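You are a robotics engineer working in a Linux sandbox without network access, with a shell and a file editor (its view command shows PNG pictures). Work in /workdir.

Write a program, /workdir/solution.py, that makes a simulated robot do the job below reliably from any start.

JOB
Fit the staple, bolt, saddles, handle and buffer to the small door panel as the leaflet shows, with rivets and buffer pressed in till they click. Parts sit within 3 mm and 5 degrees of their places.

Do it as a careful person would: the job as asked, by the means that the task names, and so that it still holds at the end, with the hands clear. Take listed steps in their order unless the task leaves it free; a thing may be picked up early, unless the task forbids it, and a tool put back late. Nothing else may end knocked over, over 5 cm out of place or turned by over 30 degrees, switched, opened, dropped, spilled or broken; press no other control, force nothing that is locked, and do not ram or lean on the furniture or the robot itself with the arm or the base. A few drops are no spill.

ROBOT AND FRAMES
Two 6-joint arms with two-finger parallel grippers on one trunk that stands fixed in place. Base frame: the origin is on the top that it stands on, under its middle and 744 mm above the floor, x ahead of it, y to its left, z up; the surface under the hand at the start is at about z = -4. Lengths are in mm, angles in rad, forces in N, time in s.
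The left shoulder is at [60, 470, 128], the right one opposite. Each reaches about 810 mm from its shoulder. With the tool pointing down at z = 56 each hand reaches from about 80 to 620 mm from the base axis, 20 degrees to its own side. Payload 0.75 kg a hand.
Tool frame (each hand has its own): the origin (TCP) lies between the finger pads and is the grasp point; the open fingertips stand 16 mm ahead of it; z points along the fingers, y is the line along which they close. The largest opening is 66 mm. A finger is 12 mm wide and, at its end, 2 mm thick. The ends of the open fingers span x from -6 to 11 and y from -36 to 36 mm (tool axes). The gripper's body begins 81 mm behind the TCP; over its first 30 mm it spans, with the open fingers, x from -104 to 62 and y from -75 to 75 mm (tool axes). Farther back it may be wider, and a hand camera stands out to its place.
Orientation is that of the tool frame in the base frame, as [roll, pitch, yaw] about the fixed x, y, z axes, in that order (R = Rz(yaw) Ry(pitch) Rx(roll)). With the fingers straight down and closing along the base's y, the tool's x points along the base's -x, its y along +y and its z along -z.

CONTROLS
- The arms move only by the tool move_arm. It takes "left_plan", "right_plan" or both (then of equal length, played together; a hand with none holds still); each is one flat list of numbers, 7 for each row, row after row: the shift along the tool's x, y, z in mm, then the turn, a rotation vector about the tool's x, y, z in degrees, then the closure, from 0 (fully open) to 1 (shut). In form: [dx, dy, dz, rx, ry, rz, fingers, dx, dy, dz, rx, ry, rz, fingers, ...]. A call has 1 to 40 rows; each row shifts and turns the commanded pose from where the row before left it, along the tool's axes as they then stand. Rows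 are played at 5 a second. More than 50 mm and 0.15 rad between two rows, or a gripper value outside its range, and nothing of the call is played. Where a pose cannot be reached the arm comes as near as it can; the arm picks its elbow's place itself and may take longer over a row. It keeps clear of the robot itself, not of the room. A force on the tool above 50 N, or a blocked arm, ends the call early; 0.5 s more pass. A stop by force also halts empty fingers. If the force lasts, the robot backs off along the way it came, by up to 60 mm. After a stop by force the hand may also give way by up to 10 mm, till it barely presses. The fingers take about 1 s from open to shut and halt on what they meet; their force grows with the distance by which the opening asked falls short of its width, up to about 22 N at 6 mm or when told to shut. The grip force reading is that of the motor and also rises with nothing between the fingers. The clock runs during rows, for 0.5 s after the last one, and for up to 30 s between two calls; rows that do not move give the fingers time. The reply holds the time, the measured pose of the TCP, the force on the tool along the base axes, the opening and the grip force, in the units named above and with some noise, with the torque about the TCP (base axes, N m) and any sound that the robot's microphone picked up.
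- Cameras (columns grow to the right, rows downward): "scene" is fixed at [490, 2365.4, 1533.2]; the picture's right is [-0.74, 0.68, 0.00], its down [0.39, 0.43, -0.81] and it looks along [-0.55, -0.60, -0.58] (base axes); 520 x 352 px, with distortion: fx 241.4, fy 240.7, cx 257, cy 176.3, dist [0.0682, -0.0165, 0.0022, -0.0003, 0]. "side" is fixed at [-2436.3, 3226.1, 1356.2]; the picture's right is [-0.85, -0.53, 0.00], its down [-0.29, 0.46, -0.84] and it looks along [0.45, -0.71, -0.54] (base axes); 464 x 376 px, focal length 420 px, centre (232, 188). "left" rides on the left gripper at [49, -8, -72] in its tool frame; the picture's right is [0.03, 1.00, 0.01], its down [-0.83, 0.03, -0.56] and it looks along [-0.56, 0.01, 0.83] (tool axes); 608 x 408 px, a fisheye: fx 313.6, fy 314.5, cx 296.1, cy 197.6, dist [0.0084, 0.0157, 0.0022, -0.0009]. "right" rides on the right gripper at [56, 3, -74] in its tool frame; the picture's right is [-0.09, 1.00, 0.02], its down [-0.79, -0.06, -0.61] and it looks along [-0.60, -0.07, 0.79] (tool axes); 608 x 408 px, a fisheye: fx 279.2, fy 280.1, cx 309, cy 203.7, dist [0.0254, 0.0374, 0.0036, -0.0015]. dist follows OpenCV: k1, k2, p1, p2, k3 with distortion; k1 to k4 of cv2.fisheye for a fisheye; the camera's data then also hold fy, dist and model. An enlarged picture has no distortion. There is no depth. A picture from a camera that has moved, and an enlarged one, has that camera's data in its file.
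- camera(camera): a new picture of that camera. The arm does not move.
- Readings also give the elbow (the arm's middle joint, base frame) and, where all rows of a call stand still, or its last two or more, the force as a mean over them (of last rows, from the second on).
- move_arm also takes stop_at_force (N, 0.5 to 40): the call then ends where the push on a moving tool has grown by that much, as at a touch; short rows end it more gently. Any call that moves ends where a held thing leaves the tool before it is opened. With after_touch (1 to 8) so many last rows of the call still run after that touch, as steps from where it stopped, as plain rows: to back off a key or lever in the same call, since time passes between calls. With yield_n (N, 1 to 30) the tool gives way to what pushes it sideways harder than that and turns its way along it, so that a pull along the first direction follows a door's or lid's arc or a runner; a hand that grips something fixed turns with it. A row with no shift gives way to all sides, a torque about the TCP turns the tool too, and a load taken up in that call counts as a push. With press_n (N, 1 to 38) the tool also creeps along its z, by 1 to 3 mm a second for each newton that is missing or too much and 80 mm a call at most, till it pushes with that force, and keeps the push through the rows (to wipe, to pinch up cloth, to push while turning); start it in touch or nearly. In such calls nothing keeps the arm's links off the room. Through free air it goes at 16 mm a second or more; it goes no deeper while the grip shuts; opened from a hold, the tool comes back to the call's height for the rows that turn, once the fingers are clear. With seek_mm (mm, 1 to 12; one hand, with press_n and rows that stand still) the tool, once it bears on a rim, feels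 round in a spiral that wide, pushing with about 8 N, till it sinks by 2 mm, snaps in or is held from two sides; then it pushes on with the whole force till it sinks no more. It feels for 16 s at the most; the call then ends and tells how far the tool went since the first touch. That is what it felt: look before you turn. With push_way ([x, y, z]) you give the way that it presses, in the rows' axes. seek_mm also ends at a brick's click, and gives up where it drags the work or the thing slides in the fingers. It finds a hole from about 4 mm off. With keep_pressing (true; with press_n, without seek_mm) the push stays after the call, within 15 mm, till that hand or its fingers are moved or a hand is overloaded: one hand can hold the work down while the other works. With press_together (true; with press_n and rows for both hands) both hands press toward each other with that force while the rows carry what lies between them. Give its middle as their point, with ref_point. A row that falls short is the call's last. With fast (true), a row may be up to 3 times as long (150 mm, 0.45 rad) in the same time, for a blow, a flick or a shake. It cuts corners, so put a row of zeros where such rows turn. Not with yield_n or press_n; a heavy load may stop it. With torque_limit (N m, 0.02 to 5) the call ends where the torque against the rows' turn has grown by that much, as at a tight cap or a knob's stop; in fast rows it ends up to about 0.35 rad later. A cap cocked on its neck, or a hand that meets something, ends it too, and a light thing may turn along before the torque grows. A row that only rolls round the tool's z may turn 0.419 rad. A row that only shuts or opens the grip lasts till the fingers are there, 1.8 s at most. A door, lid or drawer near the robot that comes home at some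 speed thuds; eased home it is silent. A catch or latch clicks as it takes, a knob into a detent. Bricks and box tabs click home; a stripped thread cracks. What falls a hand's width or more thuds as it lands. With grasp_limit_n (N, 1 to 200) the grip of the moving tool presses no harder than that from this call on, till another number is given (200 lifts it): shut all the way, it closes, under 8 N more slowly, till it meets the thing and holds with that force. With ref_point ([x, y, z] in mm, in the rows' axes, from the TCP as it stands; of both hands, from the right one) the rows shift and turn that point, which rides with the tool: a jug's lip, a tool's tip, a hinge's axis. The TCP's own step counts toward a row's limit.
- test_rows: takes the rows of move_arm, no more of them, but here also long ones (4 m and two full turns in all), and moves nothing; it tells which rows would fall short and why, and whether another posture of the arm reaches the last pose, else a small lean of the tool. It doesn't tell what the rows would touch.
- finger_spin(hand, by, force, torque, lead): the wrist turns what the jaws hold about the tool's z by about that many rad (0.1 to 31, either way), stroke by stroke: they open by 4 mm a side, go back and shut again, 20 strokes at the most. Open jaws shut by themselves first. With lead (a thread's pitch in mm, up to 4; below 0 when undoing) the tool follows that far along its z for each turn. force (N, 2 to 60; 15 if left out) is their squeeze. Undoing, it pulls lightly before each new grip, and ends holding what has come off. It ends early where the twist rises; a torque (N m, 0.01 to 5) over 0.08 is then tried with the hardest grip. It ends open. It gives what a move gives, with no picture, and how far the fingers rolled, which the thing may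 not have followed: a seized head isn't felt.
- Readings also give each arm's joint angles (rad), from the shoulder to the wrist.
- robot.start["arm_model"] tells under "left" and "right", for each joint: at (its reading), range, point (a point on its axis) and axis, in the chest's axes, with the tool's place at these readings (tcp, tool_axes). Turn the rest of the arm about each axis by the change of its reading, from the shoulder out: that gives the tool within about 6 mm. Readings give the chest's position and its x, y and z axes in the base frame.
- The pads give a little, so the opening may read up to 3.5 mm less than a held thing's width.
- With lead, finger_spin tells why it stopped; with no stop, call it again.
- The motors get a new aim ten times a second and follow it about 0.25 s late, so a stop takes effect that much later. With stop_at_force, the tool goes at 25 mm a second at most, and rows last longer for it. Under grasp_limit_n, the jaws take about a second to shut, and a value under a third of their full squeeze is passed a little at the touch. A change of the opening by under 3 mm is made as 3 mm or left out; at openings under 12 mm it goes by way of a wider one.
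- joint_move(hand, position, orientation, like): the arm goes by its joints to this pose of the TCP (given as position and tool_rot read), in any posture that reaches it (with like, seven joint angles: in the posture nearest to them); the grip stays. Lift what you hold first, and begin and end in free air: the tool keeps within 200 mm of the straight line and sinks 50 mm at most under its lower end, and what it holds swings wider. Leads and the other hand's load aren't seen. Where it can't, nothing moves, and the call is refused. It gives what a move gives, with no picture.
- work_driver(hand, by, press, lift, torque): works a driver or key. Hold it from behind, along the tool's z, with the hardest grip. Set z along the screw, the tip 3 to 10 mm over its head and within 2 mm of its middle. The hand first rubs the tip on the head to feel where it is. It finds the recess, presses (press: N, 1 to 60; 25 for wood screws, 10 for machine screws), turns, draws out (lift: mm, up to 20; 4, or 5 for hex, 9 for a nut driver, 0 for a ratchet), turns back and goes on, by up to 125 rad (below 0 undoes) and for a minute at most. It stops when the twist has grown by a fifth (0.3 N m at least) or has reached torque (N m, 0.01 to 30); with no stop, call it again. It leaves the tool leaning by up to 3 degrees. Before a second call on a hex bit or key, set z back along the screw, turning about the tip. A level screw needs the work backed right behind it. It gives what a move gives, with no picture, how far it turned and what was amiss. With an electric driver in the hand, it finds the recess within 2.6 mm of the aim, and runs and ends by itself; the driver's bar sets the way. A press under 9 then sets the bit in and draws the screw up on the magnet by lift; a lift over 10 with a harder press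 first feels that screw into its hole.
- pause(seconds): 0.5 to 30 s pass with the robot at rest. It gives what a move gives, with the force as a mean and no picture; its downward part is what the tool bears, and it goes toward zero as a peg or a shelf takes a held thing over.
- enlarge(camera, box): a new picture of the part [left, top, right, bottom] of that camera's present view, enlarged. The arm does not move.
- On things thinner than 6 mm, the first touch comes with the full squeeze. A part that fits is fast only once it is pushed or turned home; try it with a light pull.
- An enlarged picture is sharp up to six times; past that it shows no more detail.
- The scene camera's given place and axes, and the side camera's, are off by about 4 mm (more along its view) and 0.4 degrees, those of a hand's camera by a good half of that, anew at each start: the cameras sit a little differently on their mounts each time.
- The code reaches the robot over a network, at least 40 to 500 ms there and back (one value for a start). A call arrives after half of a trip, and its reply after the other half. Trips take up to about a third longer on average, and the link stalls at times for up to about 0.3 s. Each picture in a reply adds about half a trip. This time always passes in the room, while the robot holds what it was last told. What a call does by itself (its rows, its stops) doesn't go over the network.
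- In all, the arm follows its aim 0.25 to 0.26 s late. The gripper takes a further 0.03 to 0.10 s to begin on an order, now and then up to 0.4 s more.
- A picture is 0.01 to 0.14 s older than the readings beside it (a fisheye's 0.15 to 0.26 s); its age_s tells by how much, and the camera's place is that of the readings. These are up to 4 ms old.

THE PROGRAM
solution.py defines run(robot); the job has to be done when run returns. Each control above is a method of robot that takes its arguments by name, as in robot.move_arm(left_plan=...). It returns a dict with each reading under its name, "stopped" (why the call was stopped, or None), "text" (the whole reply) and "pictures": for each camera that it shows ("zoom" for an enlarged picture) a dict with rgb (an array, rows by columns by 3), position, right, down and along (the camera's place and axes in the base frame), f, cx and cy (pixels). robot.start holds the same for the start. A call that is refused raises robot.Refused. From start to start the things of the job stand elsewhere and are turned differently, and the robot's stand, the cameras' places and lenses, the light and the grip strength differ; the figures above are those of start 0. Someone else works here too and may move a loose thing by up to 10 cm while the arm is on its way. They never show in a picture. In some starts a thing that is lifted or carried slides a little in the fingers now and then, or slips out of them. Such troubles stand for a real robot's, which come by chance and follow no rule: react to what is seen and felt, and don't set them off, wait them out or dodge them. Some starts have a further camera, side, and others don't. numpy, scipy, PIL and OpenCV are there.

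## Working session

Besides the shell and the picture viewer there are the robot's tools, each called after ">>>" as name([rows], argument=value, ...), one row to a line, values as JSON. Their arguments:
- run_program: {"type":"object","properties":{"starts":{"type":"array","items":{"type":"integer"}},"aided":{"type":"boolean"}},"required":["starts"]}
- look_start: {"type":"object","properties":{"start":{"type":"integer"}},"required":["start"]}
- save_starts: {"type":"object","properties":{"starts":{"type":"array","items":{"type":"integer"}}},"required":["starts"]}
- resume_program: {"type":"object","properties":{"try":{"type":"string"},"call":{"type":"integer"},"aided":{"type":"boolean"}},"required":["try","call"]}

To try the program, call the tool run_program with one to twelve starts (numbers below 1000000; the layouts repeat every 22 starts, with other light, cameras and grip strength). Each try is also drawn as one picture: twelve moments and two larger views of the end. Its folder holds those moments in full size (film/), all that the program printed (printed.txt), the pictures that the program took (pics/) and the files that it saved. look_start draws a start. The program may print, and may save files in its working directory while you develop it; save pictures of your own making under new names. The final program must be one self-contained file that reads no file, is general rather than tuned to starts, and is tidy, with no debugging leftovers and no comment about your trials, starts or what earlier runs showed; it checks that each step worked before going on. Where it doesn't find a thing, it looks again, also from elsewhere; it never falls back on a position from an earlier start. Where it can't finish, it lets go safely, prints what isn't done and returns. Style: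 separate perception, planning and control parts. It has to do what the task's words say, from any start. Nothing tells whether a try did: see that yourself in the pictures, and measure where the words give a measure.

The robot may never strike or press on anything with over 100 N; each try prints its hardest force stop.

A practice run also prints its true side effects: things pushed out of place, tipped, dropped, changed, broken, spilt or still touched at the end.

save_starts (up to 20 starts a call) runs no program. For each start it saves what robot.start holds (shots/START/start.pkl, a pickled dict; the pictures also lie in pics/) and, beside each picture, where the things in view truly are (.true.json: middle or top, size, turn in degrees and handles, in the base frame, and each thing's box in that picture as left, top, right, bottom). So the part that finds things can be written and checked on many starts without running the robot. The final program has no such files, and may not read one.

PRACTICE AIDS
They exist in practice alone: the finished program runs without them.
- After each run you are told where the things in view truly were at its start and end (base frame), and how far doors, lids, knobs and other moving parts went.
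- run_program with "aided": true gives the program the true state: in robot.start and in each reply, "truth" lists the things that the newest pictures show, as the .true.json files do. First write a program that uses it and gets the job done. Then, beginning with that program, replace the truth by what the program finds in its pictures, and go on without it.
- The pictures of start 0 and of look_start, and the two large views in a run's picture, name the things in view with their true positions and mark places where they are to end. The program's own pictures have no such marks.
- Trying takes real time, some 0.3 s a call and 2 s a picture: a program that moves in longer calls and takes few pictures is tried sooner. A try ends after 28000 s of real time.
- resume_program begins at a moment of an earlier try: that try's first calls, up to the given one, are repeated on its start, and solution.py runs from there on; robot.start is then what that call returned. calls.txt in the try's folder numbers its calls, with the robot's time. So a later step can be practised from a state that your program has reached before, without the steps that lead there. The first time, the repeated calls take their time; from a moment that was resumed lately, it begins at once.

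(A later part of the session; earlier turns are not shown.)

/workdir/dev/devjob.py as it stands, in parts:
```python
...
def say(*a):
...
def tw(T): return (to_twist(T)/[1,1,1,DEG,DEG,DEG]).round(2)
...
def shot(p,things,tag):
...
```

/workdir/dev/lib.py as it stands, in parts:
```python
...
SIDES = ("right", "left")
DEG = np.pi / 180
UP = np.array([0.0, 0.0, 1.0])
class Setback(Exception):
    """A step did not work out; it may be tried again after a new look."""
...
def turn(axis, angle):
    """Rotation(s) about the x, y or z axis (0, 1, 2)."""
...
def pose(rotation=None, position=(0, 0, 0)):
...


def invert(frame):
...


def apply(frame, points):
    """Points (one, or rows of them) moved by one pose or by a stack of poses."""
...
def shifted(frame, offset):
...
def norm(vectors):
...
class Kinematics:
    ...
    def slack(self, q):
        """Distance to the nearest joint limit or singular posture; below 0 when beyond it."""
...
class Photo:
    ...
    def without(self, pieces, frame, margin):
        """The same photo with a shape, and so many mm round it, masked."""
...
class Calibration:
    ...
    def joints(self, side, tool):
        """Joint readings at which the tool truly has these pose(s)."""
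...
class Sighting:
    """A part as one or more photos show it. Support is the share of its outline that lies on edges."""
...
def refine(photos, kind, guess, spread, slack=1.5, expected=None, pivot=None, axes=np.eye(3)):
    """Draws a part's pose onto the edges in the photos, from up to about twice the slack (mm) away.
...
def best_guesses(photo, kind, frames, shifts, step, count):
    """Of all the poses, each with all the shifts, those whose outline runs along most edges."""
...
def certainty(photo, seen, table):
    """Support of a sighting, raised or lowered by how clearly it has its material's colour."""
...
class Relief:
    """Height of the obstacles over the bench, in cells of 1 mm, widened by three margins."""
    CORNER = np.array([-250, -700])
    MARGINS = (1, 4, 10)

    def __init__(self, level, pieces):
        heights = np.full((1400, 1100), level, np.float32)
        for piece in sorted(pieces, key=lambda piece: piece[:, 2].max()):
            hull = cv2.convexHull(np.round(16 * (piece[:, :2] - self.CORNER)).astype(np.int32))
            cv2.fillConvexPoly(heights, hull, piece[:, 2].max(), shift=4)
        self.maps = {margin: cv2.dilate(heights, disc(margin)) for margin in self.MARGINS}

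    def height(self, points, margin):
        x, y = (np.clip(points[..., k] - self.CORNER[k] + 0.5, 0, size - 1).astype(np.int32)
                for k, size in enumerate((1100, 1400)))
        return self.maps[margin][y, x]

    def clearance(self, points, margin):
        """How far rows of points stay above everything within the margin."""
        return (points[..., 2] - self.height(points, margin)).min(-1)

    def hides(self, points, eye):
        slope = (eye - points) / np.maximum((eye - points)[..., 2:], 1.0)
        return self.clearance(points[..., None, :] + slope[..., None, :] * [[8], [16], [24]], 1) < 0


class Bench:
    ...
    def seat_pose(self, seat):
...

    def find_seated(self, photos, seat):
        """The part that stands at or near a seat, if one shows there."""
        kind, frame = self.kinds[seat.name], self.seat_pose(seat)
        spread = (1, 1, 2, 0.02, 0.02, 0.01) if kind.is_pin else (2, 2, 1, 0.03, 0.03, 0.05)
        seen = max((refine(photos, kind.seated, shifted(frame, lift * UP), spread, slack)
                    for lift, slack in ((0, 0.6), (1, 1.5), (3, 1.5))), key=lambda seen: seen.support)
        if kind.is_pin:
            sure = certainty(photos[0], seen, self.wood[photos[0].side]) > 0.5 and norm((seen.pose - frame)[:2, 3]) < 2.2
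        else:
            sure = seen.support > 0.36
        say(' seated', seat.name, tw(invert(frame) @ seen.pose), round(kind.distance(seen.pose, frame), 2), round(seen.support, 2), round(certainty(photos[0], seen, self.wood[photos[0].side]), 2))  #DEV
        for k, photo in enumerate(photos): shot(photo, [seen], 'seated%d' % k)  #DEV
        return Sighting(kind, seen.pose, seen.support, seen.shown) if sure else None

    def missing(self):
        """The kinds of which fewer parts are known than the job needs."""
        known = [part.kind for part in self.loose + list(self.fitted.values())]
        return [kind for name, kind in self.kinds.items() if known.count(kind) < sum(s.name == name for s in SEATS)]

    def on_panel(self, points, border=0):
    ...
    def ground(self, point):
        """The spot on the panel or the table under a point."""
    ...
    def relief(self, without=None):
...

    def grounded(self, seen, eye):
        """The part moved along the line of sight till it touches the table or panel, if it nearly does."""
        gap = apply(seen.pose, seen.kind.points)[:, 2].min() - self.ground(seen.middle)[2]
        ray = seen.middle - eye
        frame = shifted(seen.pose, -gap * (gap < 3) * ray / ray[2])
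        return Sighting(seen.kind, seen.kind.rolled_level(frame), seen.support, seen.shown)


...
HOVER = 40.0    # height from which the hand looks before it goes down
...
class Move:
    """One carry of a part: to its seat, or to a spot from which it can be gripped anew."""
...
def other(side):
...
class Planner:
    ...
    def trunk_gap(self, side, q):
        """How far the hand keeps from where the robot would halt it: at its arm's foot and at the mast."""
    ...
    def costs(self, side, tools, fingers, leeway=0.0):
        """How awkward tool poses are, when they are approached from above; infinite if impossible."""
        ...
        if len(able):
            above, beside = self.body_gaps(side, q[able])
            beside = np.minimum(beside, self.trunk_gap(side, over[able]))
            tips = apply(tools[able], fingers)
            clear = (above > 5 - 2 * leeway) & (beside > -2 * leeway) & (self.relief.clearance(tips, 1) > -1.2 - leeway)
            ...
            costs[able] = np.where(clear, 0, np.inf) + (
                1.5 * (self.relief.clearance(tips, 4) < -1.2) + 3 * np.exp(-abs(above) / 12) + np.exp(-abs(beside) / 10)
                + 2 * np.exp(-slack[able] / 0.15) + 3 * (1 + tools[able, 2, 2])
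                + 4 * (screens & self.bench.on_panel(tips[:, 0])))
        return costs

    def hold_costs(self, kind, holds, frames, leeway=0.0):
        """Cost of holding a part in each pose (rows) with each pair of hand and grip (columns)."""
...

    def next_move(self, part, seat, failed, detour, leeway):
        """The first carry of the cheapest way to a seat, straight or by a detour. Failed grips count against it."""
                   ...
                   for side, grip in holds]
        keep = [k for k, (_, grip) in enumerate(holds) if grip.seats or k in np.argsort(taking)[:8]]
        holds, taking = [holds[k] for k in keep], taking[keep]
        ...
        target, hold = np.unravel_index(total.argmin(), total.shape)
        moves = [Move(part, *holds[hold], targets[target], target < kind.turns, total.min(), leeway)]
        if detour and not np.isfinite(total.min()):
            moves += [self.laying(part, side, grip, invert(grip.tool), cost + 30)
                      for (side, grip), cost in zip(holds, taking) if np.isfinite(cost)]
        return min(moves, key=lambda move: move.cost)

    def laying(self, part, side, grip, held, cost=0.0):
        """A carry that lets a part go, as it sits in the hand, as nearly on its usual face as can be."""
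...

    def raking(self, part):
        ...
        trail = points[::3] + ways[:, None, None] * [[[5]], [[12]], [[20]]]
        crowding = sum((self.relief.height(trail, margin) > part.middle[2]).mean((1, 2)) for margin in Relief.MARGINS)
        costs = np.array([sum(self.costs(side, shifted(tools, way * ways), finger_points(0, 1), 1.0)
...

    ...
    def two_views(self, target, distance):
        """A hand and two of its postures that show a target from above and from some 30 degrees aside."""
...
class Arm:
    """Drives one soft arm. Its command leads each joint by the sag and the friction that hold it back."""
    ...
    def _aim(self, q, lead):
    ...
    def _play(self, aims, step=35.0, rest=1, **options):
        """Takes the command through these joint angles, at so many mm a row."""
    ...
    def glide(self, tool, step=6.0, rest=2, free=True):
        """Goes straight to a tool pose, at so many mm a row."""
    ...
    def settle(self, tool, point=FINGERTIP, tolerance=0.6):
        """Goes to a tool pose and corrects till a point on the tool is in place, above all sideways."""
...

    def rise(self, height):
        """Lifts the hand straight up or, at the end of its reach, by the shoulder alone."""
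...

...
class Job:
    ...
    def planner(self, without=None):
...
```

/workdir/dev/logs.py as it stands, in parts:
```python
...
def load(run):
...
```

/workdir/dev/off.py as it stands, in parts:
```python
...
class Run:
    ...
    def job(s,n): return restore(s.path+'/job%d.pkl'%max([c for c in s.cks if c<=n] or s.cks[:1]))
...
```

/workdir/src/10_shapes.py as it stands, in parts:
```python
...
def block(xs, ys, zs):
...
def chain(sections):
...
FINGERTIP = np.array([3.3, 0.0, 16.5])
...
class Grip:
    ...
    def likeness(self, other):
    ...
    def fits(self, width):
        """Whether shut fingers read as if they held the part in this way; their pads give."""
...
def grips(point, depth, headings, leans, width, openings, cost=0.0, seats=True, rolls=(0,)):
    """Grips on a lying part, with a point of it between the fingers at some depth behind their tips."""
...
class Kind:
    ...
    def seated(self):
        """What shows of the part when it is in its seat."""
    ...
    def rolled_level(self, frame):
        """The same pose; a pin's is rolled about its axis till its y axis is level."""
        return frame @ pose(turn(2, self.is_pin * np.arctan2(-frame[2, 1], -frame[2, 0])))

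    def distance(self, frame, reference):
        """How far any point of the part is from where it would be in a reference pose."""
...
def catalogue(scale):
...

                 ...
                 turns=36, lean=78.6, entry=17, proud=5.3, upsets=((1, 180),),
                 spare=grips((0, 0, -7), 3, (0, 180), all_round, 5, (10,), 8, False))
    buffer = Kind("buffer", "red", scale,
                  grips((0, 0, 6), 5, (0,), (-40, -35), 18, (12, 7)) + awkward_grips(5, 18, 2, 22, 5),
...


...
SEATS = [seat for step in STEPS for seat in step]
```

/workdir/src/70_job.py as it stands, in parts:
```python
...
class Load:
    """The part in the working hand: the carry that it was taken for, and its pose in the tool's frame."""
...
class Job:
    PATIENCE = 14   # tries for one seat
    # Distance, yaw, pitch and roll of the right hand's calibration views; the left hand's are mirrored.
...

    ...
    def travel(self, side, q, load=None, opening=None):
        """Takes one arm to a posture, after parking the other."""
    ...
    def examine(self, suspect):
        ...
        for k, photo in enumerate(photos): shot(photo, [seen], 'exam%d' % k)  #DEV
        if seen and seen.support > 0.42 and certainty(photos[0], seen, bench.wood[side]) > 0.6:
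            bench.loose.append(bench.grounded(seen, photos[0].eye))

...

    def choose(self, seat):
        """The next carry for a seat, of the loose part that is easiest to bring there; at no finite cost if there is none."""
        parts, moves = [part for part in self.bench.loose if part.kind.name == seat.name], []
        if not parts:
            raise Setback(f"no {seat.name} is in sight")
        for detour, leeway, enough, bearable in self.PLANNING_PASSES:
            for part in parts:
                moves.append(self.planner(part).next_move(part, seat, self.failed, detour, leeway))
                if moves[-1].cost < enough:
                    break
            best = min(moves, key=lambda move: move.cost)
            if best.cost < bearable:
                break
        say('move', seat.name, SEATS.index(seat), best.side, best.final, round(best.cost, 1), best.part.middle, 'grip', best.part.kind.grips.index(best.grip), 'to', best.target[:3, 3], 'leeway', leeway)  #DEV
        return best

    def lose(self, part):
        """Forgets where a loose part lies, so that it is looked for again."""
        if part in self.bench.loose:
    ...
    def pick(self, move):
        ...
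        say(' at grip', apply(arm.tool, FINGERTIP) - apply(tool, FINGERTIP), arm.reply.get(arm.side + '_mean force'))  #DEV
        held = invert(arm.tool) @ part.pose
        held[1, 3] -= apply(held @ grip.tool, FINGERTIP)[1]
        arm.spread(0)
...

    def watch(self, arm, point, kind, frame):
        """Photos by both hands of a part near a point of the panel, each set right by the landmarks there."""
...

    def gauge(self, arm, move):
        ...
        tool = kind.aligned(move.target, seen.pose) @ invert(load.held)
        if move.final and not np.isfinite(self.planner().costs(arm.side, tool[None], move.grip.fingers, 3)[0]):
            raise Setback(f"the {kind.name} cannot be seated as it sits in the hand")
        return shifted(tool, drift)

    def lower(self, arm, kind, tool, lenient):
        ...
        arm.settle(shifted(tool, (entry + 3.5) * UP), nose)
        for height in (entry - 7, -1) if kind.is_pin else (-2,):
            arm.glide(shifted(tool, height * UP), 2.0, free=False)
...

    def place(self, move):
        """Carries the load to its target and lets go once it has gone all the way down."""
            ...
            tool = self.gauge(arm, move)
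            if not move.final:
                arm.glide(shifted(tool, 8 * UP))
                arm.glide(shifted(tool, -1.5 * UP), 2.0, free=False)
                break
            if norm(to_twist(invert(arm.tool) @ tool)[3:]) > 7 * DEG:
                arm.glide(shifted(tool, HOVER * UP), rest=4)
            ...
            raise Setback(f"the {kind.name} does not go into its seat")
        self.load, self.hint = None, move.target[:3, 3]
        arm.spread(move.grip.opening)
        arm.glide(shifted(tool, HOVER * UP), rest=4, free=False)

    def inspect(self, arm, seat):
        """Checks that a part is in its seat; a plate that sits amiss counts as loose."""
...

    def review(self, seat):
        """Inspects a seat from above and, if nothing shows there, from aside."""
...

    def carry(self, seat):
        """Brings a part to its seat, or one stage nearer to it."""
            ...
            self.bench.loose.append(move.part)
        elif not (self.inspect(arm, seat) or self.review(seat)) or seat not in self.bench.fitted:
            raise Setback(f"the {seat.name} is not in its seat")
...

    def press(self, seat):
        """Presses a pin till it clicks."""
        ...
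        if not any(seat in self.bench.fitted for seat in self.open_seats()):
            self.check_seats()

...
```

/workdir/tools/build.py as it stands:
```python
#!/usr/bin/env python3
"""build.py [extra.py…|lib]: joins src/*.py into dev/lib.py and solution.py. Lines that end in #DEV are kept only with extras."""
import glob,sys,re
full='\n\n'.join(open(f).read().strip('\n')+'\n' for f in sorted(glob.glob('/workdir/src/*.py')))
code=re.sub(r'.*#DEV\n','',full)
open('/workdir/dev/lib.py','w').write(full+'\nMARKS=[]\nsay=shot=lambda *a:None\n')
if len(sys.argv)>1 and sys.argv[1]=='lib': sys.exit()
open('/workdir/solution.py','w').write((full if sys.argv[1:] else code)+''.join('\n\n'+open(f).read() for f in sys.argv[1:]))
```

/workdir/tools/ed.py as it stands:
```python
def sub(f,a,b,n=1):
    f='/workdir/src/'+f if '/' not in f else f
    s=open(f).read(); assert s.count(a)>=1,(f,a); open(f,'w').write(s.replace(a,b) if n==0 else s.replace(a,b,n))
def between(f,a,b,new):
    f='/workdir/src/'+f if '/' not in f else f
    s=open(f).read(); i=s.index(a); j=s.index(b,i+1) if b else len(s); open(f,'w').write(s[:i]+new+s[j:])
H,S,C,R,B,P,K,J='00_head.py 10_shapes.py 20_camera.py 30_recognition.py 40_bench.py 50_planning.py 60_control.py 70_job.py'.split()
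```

```bash
cd /workdir && export OMP_NUM_THREADS=1 && cat > /tmp/b.py <<'E'
import sys; sys.path.insert(0,'/workdir/dev')
from off import *
R=Run(27,0); job=R.job(422); B=job.bench; kind=B.kinds['rivet']; pl=job.planner()
T=shifted(B.seat_pose(SEATS[11]),kind.proud*UP)@kind.symmetries
for side in SIDES:
  for gi in (0,1,2,3):
    g=kind.grips[gi]; c=pl.costs(side,T@g.tool,g.fingers)
    for i in np.nonzero(np.isfinite(c))[0]:
        P=apply(T[i]@g.tool,g.fingers); print(side,gi,i,round(c[i],1),[round(float(pl.relief.clearance(P,m)),1) for m in (1,4,10)],(invert(B.seat_pose(SEATS[10]))@T[i]@g.tool)[:3,2],round(R.cal.arms[side].slack(R.cal.joints(side,T[i]@g.tool)),2))
E
python3 /tmp/b.py | awk '$4<6.5'; grep -h "suspect.*True_" runs/02[57]_*/notes.txt | sed 's/.*(.\([a-z]*\)., (\([0-9.]*\)).*/\1 \2/' | sort | awk '{a[$1]=a[$1]" "$2} END{for(k in a) print k, substr(a[k],1,80)}'
```

```text
right 0 9 4.2 [1.2, -16.3, -23.9] [ 0.64  0.   -0.77] 0.5
right 0 10 3.5 [1.2, -19.5, -23.9] [ 0.63  0.11 -0.77] 0.56
right 0 23 2.5 [1.2, -20.0, -26.4] [-0.49  0.41 -0.77] 0.34
right 0 24 2.6 [1.2, -20.0, -23.2] [-0.55  0.32 -0.77] 0.23
right 1 9 4.2 [1.2, -16.3, -23.9] [ 0.64  0.   -0.77] 0.5
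right 1 10 3.5 [1.2, -19.5, -23.9] [ 0.63  0.11 -0.77] 0.56
right 1 23 2.5 [1.2, -20.0, -26.4] [-0.49  0.41 -0.77] 0.34
right 1 24 2.6 [1.2, -20.0, -23.2] [-0.55  0.32 -0.77] 0.23
right 2 23 2.7 [1.0, -22.7, -26.6] [-0.54  0.45 -0.71] 0.32
right 2 24 2.9 [1.0, -19.5, -26.3] [-0.61  0.35 -0.71] 0.2
right 3 23 2.7 [1.0, -19.5, -26.6] [-0.54  0.45 -0.71] 0.32
right 3 24 2.9 [1.0, -19.5, -26.3] [-0.61  0.35 -0.71] 0.2
left 0 9 4.2 [1.2, -16.3, -23.9] [ 0.64  0.   -0.77] 0.49
left 0 10 3.6 [1.2, -19.5, -23.9] [ 0.63  0.11 -0.77] 0.41
left 0 31 3.3 [1.2, -20.0, -26.4] [-0.49 -0.41 -0.77] 0.13
left 1 9 4.2 [1.2, -16.3, -23.9] [ 0.64  0.   -0.77] 0.49
left 1 10 3.6 [1.2, -19.5, -23.9] [ 0.63  0.11 -0.77] 0.41
left 1 31 3.3 [1.2, -20.0, -26.4] [-0.49 -0.41 -0.77] 0.13
left 2 31 3.7 [1.0, -19.5, -26.6] [-0.54 -0.45 -0.71] 0.1
left 3 31 3.7 [1.0, -19.5, -26.6] [-0.54 -0.45 -0.71] 0.1
buffer  0.56 0.58 0.58 0.62 0.62 0.66 0.67 0.68 0.69 0.7 0.71 0.73 0.74 0.79 0.8 0.8 0.
bolt  0.63 0.72 0.73 0.73 0.78 0.79 0.82 0.84 0.86
saddle  0.58 0.6 0.7 0.72 0.75 0.76 0.76 0.76 0.77 0.77 0.78 0.78 0.79 0.79 0.8 0.8 0.8
staple  0.79 0.81 0.82 0.82 0.83 0.83 0.83 0.84 0.84 0.85 0.85 0.85 0.85 0.85 0.86 0.86
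handle  0.59 0.68 0.69 0.71 0.74 0.74 0.74 0.75 0.76 0.77 0.78 0.78 0.79 0.79 0.8 0.8 0
rivet  0.55 0.55 0.56 0.56 0.57 0.57 0.57 0.57 0.57 0.58 0.58 0.58 0.58 0.58 0.58 0.58
```

```bash
cd /workdir && cat > /tmp/e.py <<'E'
import sys; sys.path.insert(0,'/workdir/tools')
from ed import *
sub(S,'''        """The same pose; a pin's is rolled about its axis till its y axis is level."""
        return frame @ pose(turn(2, self.is_pin * np.arctan2(-frame[2, 1], -frame[2, 0])))
''','''        """The same pose; that of a lying pin is rolled about its axis till its y axis is level."""
        rolls = self.is_pin and abs(frame[2, 2]) < 0.87
        return frame @ pose(turn(2, rolls * np.arctan2(-frame[2, 1], -frame[2, 0])))
''')
sub(S,'''                 spare=grips((0, 0, -7), 3, (0, 180), all_round, 5, (10,), 8, False))
''','''                 spare=(grips((0, 0, -7), 3, (0, 180), all_round, 5, (10,), 8, False)
                        + grips((0, 0, 1.75), 1.8, (0,), (-89, -79, -69), 11, (7,), 8, False)
                        + grips((0, 0, 1.75), 1.8, (180,), (69, 79, 89), 11, (7,), 8, False)))
''')
sub(B,'MARGINS = (1, 4, 10)','MARGINS = (1, 2, 4, 10)')
between(B,'    def find_seated(','    def missing','''    def upon(self, seat):
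        """The later seats that are filled and lie on or in the part of this one."""
        return [later for later in SEATS[SEATS.index(seat) + 1:] if later in self.fitted
                and norm(np.subtract(later.position, seat.position)) < self.kinds[seat.name].radius]

    def in_the_way(self, seat):
        """The loose parts that lie at a seat, in the order in which they are best taken away."""
        kind = self.kinds[seat.name]
        room = apply(self.seat_pose(seat), kind.probes)[:, None]
        near = [part for part in self.loose
                if self.on_panel(part.middle) and norm((apply(part.pose, part.kind.probes) - room)[..., :2]).min() < 26]
        return sorted(near, key=lambda part: (part.kind is kind, part.kind.radius))

    def find_seated(self, photos, seat):
        """The part that stands at or near a seat, if one shows there."""
        kind, frame = self.kinds[seat.name], self.seat_pose(seat)
        for part in map(self.fitted.get, self.upon(seat)):
            photos = [photo.without(part.kind.seated.pieces, part.pose, 0.7) for photo in photos]
        spread = (1, 1, 2, 0.02, 0.02, 0.01) if kind.is_pin else (2, 2, 1, 0.03, 0.03, 0.05)
        seen = max((refine(photos, kind.seated, shifted(frame, lift * UP), spread, slack)
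                    for lift, slack in ((0, 0.6), (1, 1.5), (3, 1.5))), key=lambda seen: seen.support)
        if kind.is_pin:
            sure = certainty(photos[0], seen, self.wood[photos[0].side]) > 0.5 and norm((seen.pose - frame)[:2, 3]) < 2.2
        else:
            span, frames = np.arange(-10, 10.1), shifted(frame, UP) @ pose(turn(2, np.arange(-12, 13, 2) * DEG))
            amiss = [refine(photos, kind, guess, spread)
                     for _, guess in best_guesses(photos[0], kind, frames, block(span, span, 0), 1, 3)]
            seen = max((other for other in amiss if other.support > max(seen.support + 0.12, 0.5)),
                       key=lambda other: other.support, default=seen)
            sure = seen.support > 0.36
        say(' seated', seat.name, tw(invert(frame) @ seen.pose), round(kind.distance(seen.pose, frame), 2), round(seen.support, 2), round(certainty(photos[0], seen, self.wood[photos[0].side]), 2))  #DEV
        for k, photo in enumerate(photos): shot(photo, [seen], 'seated%d' % k)  #DEV
        return Sighting(kind, seen.pose, seen.support, seen.shown) if sure else None

    def sits_well(self, seen, seat):
        return seen.kind.is_pin or seen.kind.distance(seen.pose, self.seat_pose(seat)) < 1.5 + seen.kind.radius / 50

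    def vacate(self, seat, seen):
        """Notes that a seat's part is gone, or sits amiss and so counts as loose, like the pins in it."""
        for later in self.upon(seat):
            pin = self.fitted.pop(later)
            pin.pose = pose(self.seat_pose(seat)[:3, :3], pin.pose[:3, 3])
            self.loose.append(pin)
        del self.fitted[seat]
        self.loose += [seen] if seen else []

''')
sub(P,'''                1.5 * (self.relief.clearance(tips, 4) < -1.2) + 3 * np.exp(-abs(above) / 12) + np.exp(-abs(beside) / 10)
                + 2 * np.exp(-slack[able] / 0.15) + 3 * (1 + tools[able, 2, 2])
''','''                sum(1.5 * (self.relief.clearance(tips, margin) < -1.2) for margin in (2, 4))
                + 3 * np.exp(-abs(above) / 12) + np.exp(-abs(beside) / 10) + 7 * np.exp(-np.maximum(trunk, 0) / 12)
                + 2 * np.exp(-slack[able] / 0.15) + 3 * (1 + tools[able, 2, 2])
''')
sub(P,'''            beside = np.minimum(beside, self.trunk_gap(side, over[able]))
''','''            trunk = self.trunk_gap(side, over[able])
            beside = np.minimum(beside, trunk)
''')
between(P,'    def next_move(','        keep = [k for','''    def takings(self, part, failed, leeway):
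        """All pairs of hand and grip, and the cost of taking a part with each. Failed ones count against their like."""
        kind = part.kind
        holds = list(itertools.product(SIDES, kind.grips))
        grudge = [sum(2.5 * grip.likeness(tried) for hand, tried in failed if hand == side and tried in kind.grips)
                  for side, grip in holds]
        return holds, self.hold_costs(kind, holds, part.pose[None], leeway)[0] + grudge

    def clearing(self, part, failed, leeway):
        """The cheapest carry that takes a part from where it is and lays it on the table."""
        holds, taking = self.takings(part, failed, leeway)
        moves = [self.laying(part, *holds[k], invert(holds[k][1].tool), taking[k] + 30)
                 for k in np.argsort(taking)[:8] if np.isfinite(taking[k])]
        return min(moves, key=lambda move: move.cost, default=Move(part, *holds[0], part.pose, False, np.inf))

    def next_move(self, part, seat, failed, detour, leeway):
        """The first carry of the cheapest way to a seat, straight or by a detour."""
        kind = part.kind
        holds, taking = self.takings(part, failed, leeway)
''')
between(P,'        moves = [Move(part, *holds[hold]','    def laying','''        if detour and not np.isfinite(total.min()):
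            return self.clearing(part, failed, leeway)
        return Move(part, *holds[hold], targets[target], target < kind.turns, total.min(), leeway)

''')
sub(P,'for margin in Relief.MARGINS)','for margin in (1, 4, 10))')
sub(K,'    def rise(','''    def ease(self, force):
        """Takes the command back toward where the arm is, till it pushes no harder than this."""
        for _ in range(3):
            if self.force > force:
                self._play([self._aim(self.q, 0.5 * self.lead)], rest=2)

    def rise(''')
sub(J,'PATIENCE = 14 ','PATIENCE = 20 ')
sub(J,'''        if seen and seen.support > 0.42 and certainty(photos[0], seen, bench.wood[side]) > 0.6:
''','''        if seen and bench.is_real(seen, photos[0]):
''')
sub(B,'    def grounded(','''    def height_of(self, seen):
        return apply(seen.pose, seen.kind.points)[:, 2].min() - self.ground(seen.middle)[2]

    def is_real(self, seen, photo):
        """Whether a sighting from two sides is clear enough to be a part, however that lies."""
        return (seen.support > (0.42 if seen.kind.is_pin else 0.53) and self.height_of(seen) > -6
                and certainty(photo, seen, self.wood[photo.side]) > 0.6)

    def grounded(''')
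sub(B,'''        gap = apply(seen.pose, seen.kind.points)[:, 2].min() - self.ground(seen.middle)[2]
        ray = seen.middle - eye
''','''        gap, ray = self.height_of(seen), seen.middle - eye
''')
between(J,'    def choose(','            best = min(moves','''    def choose(self, seat):
        """The next carry for a seat: of what lies in its way, else of the part that is easiest to bring there.

        Its cost is infinite if no part can be gripped.
        """
        parts = self.bench.in_the_way(seat)[:1] or [part for part in self.bench.loose if part.kind.name == seat.name]
        if not parts:
            raise Setback(f"no {seat.name} is in sight")
        moves = []
        for detour, leeway, enough, bearable in self.PLANNING_PASSES:
            for part in parts:
                if part.kind.name == seat.name:
                    moves.append(self.planner(part).next_move(part, seat, self.failed, detour, leeway))
                else:
                    moves.append(self.planner(part).clearing(part, self.failed, leeway))
                if moves[-1].cost < enough:
                    break
''')
between(J,"        held = invert(arm.tool) @ part.pose\n",'    def watch','''        arm.ease(13)
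        self.load = Load(move, invert(arm.tool) @ part.pose)
        self.load.held[1, 3] -= apply(self.load.held @ grip.tool, FINGERTIP)[1]
        arm.spread(0)
        say(' shut', arm.width, round(grip.width, 1), apply(arm.tool, FINGERTIP) - apply(tool, FINGERTIP), round(arm.force))  #DEV
        if not grip.fits(arm.width):
            self.load = None
            arm.spread(grip.opening)
            raise Setback(f"the grip on the {kind.name} failed")
        arm.rise(HOVER)

''')
sub(J,'''        if move.final and not np.isfinite(self.planner().costs(arm.side, tool[None], move.grip.fingers, 3)[0]):
            raise Setback(f"the {kind.name} cannot be seated as it sits in the hand")
''','''        if not move.final:
            tool = shifted(tool, max(self.bench.level - apply(tool, move.grip.fingers)[:, 2].min(), 0) * UP)
        if not np.isfinite(self.planner().costs(arm.side, tool[None], move.grip.fingers, 3)[0]):
            raise Setback(f"the {kind.name} cannot be set down as it sits in the hand")
''')
between(J,"        for height in (entry - 7, -1)",'    def place','''        stages = (((entry - 7, entry - 3.5), (-1, entry - 3.5)) if kind.is_pin
                  else ((4, np.clip(entry - 1, 6.5, 10)), (-2, 1.4 + lenient)))
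        for height, at_most in stages:
            arm.glide(shifted(tool, height * UP), 2.0, free=False)
            say(' down', apply(arm.tool, nose) - apply(tool, nose), round(height, 1), round(entry, 1), arm.reply.get(arm.side + '_mean force'))  #DEV
            if (apply(arm.tool, nose) - apply(tool, nose))[2] > at_most:
                shot(arm.photo(apply(arm.tool, nose), 40), [], 'stuck0'); shot(self.arms[other(arm.side)].photo(apply(arm.tool, nose), 40), [], 'stuck1')  #DEV
                return False
            if height > 0 and not kind.is_pin:
                arm.settle(shifted(tool, height * UP), nose, 0.8)
        return True

''')
sub(J,'''        arm.spread(move.grip.opening)
        arm.glide(shifted(tool, HOVER * UP), rest=4, free=False)
''','''        arm.ease(13)
        arm.spread(move.grip.width + 6 if kind.is_pin and move.final else move.grip.opening)
        arm.glide(shifted(tool, HOVER * UP), rest=4, free=False)
''')
sub(J,'''        self.load, self.hint = None, move.target[:3, 3]
        arm.ease(13)
''','''        arm.ease(13)
        self.load, self.hint = None, move.target[:3, 3]
''')
between(J,'    def inspect(','    def carry','''    def review(self, seat, arm=None):
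        """Checks that a part is in its seat: from where a hand is and then, if need be, from above and aside."""
        bench, kind, frame = self.bench, self.bench.kinds[seat.name], self.bench.seat_pose(seat)
        bench.fitted.setdefault(seat, Sighting(kind, frame, 0, 0))
        self.hint, best = frame[:3, 3], None
        side, views = self.planner().two_views(apply(frame, kind.seated.middle), 200)
        for arm in itertools.chain([arm] if arm else [], (self.travel(side, q, opening=Arm.SPAN) for q in views)):
            seen = bench.find_seated(self.watch(arm, frame[:3, 3], kind.seated, frame), seat)
            best = max(filter(None, (best, seen)), key=lambda seen: seen.support, default=None)
            if best and bench.sits_well(best, seat):
                bench.fitted[seat] = best
                return
        bench.vacate(seat, best)

    def check_seats(self, seats):
        """Looks again at those of the parts that nothing holds in their seats yet, the topmost first."""
        fitted = self.bench.fitted
        for seat in reversed(seats):
            fast = any(later in self.clicked or not fitted[later].kind.is_pin for later in self.bench.upon(seat))
            if seat in fitted and seat not in self.clicked and not fast:
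                self.review(seat)

''')
between(J,"        elif not (self.inspect(arm, seat)",'    def press','''        else:
            self.review(seat, arm)
            if arm.clicks > clicks and seat in self.bench.fitted:
                self.clicked.add(seat)
            plates = [done for done in SEATS[:SEATS.index(seat)] if not self.bench.kinds[done.name].is_pin]
            self.check_seats(plates)
            for needed in plates + [seat]:
                if needed not in self.bench.fitted:
                    self.hint = self.bench.seat_pose(needed)[:3, 3]
                    raise Setback(f"the {needed.name} is not in its seat")
        self.failed.pop()

''')
sub(J,'self.check_seats()','self.check_seats(SEATS)',0)
E
python3 /tmp/e.py && python3 tools/build.py dev/devjob.py && sed -n '/    def carry/,/    def unload/p' src/70_job.py; grep -n -B3 -A3 "^44[01]" runs/027_start0/calls.txt | cut -c1-100
```

```text
    def carry(self, seat):
        """Brings a part to its seat, or one stage nearer to it."""
        for _ in range(4):
            move = self.choose(seat)
            if not np.isfinite(move.cost):
                return self.rake(move.part)
            self.failed.append((move.side, move.grip))
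            if self.approach(move):
                break
            self.failed.pop()
        else:
            raise Setback(f"the {seat.name} does not lie as it seemed to")
        arm = self.arms[move.side]
        self.pick(move)
        clicks = arm.clicks
        self.place(move)
        if not move.final:
            move.part.pose = move.part.kind.rolled_level(move.target)
            if not self.bench.lies_plainly(Sighting(move.part.kind, move.target, 1, 1)):
                return self.search(True, self.hint)
            self.bench.loose.append(move.part)
        else:
            self.review(seat, arm)
            if arm.clicks > clicks and seat in self.bench.fitted:
                self.clicked.add(seat)
            plates = [done for done in SEATS[:SEATS.index(seat)] if not self.bench.kinds[done.name].is_pin]
            self.check_seats(plates)
            for needed in plates + [seat]:
                if needed not in self.bench.fitted:
                    self.hint = self.bench.seat_pose(needed)[:3, 3]
                    raise Setback(f"the {needed.name} is not in its seat")
        self.failed.pop()

    def press(self, seat):
        """Presses a pin till it clicks."""
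        part = self.bench.fitted[seat]
        top = apply(self.bench.seat_pose(seat), part.kind.points[:, 2].max() * UP)
        side, tool = self.planner(part).pressing(top, self.busy)
        arm = self.travel(side, self.calibration.joints(side, shifted(tool, HOVER * UP)), opening=0)
        clicks, self.hint = arm.clicks, top
        tool = shifted(tool, self.bench.drift(arm.photo(top, 60), top))
        arm.glide(shifted(tool, 14 * UP))
        arm.settle(shifted(tool, 7 * UP), tolerance=1.0)
        try:
            arm.press(tool)
        finally:
            if arm.clicks > clicks:
                self.clicked.add(seat)
        arm.rise(HOVER)
        if seat not in self.clicked:
            raise Setback(f"the {seat.name} did not click")
        if not any(seat in self.bench.fitted for seat in self.open_seats()):
            self.check_seats(SEATS)

    def unload(self):
437-437 862.6 s move_arm
438-438 863.9 s move_arm
439-439 867.0 s move_arm
440:440 867.1 s enlarge
441:441 867.4 s enlarge
442-442 873.4 s move_arm
443-443 873.5 s enlarge
444-444 875.7 s move_arm
```

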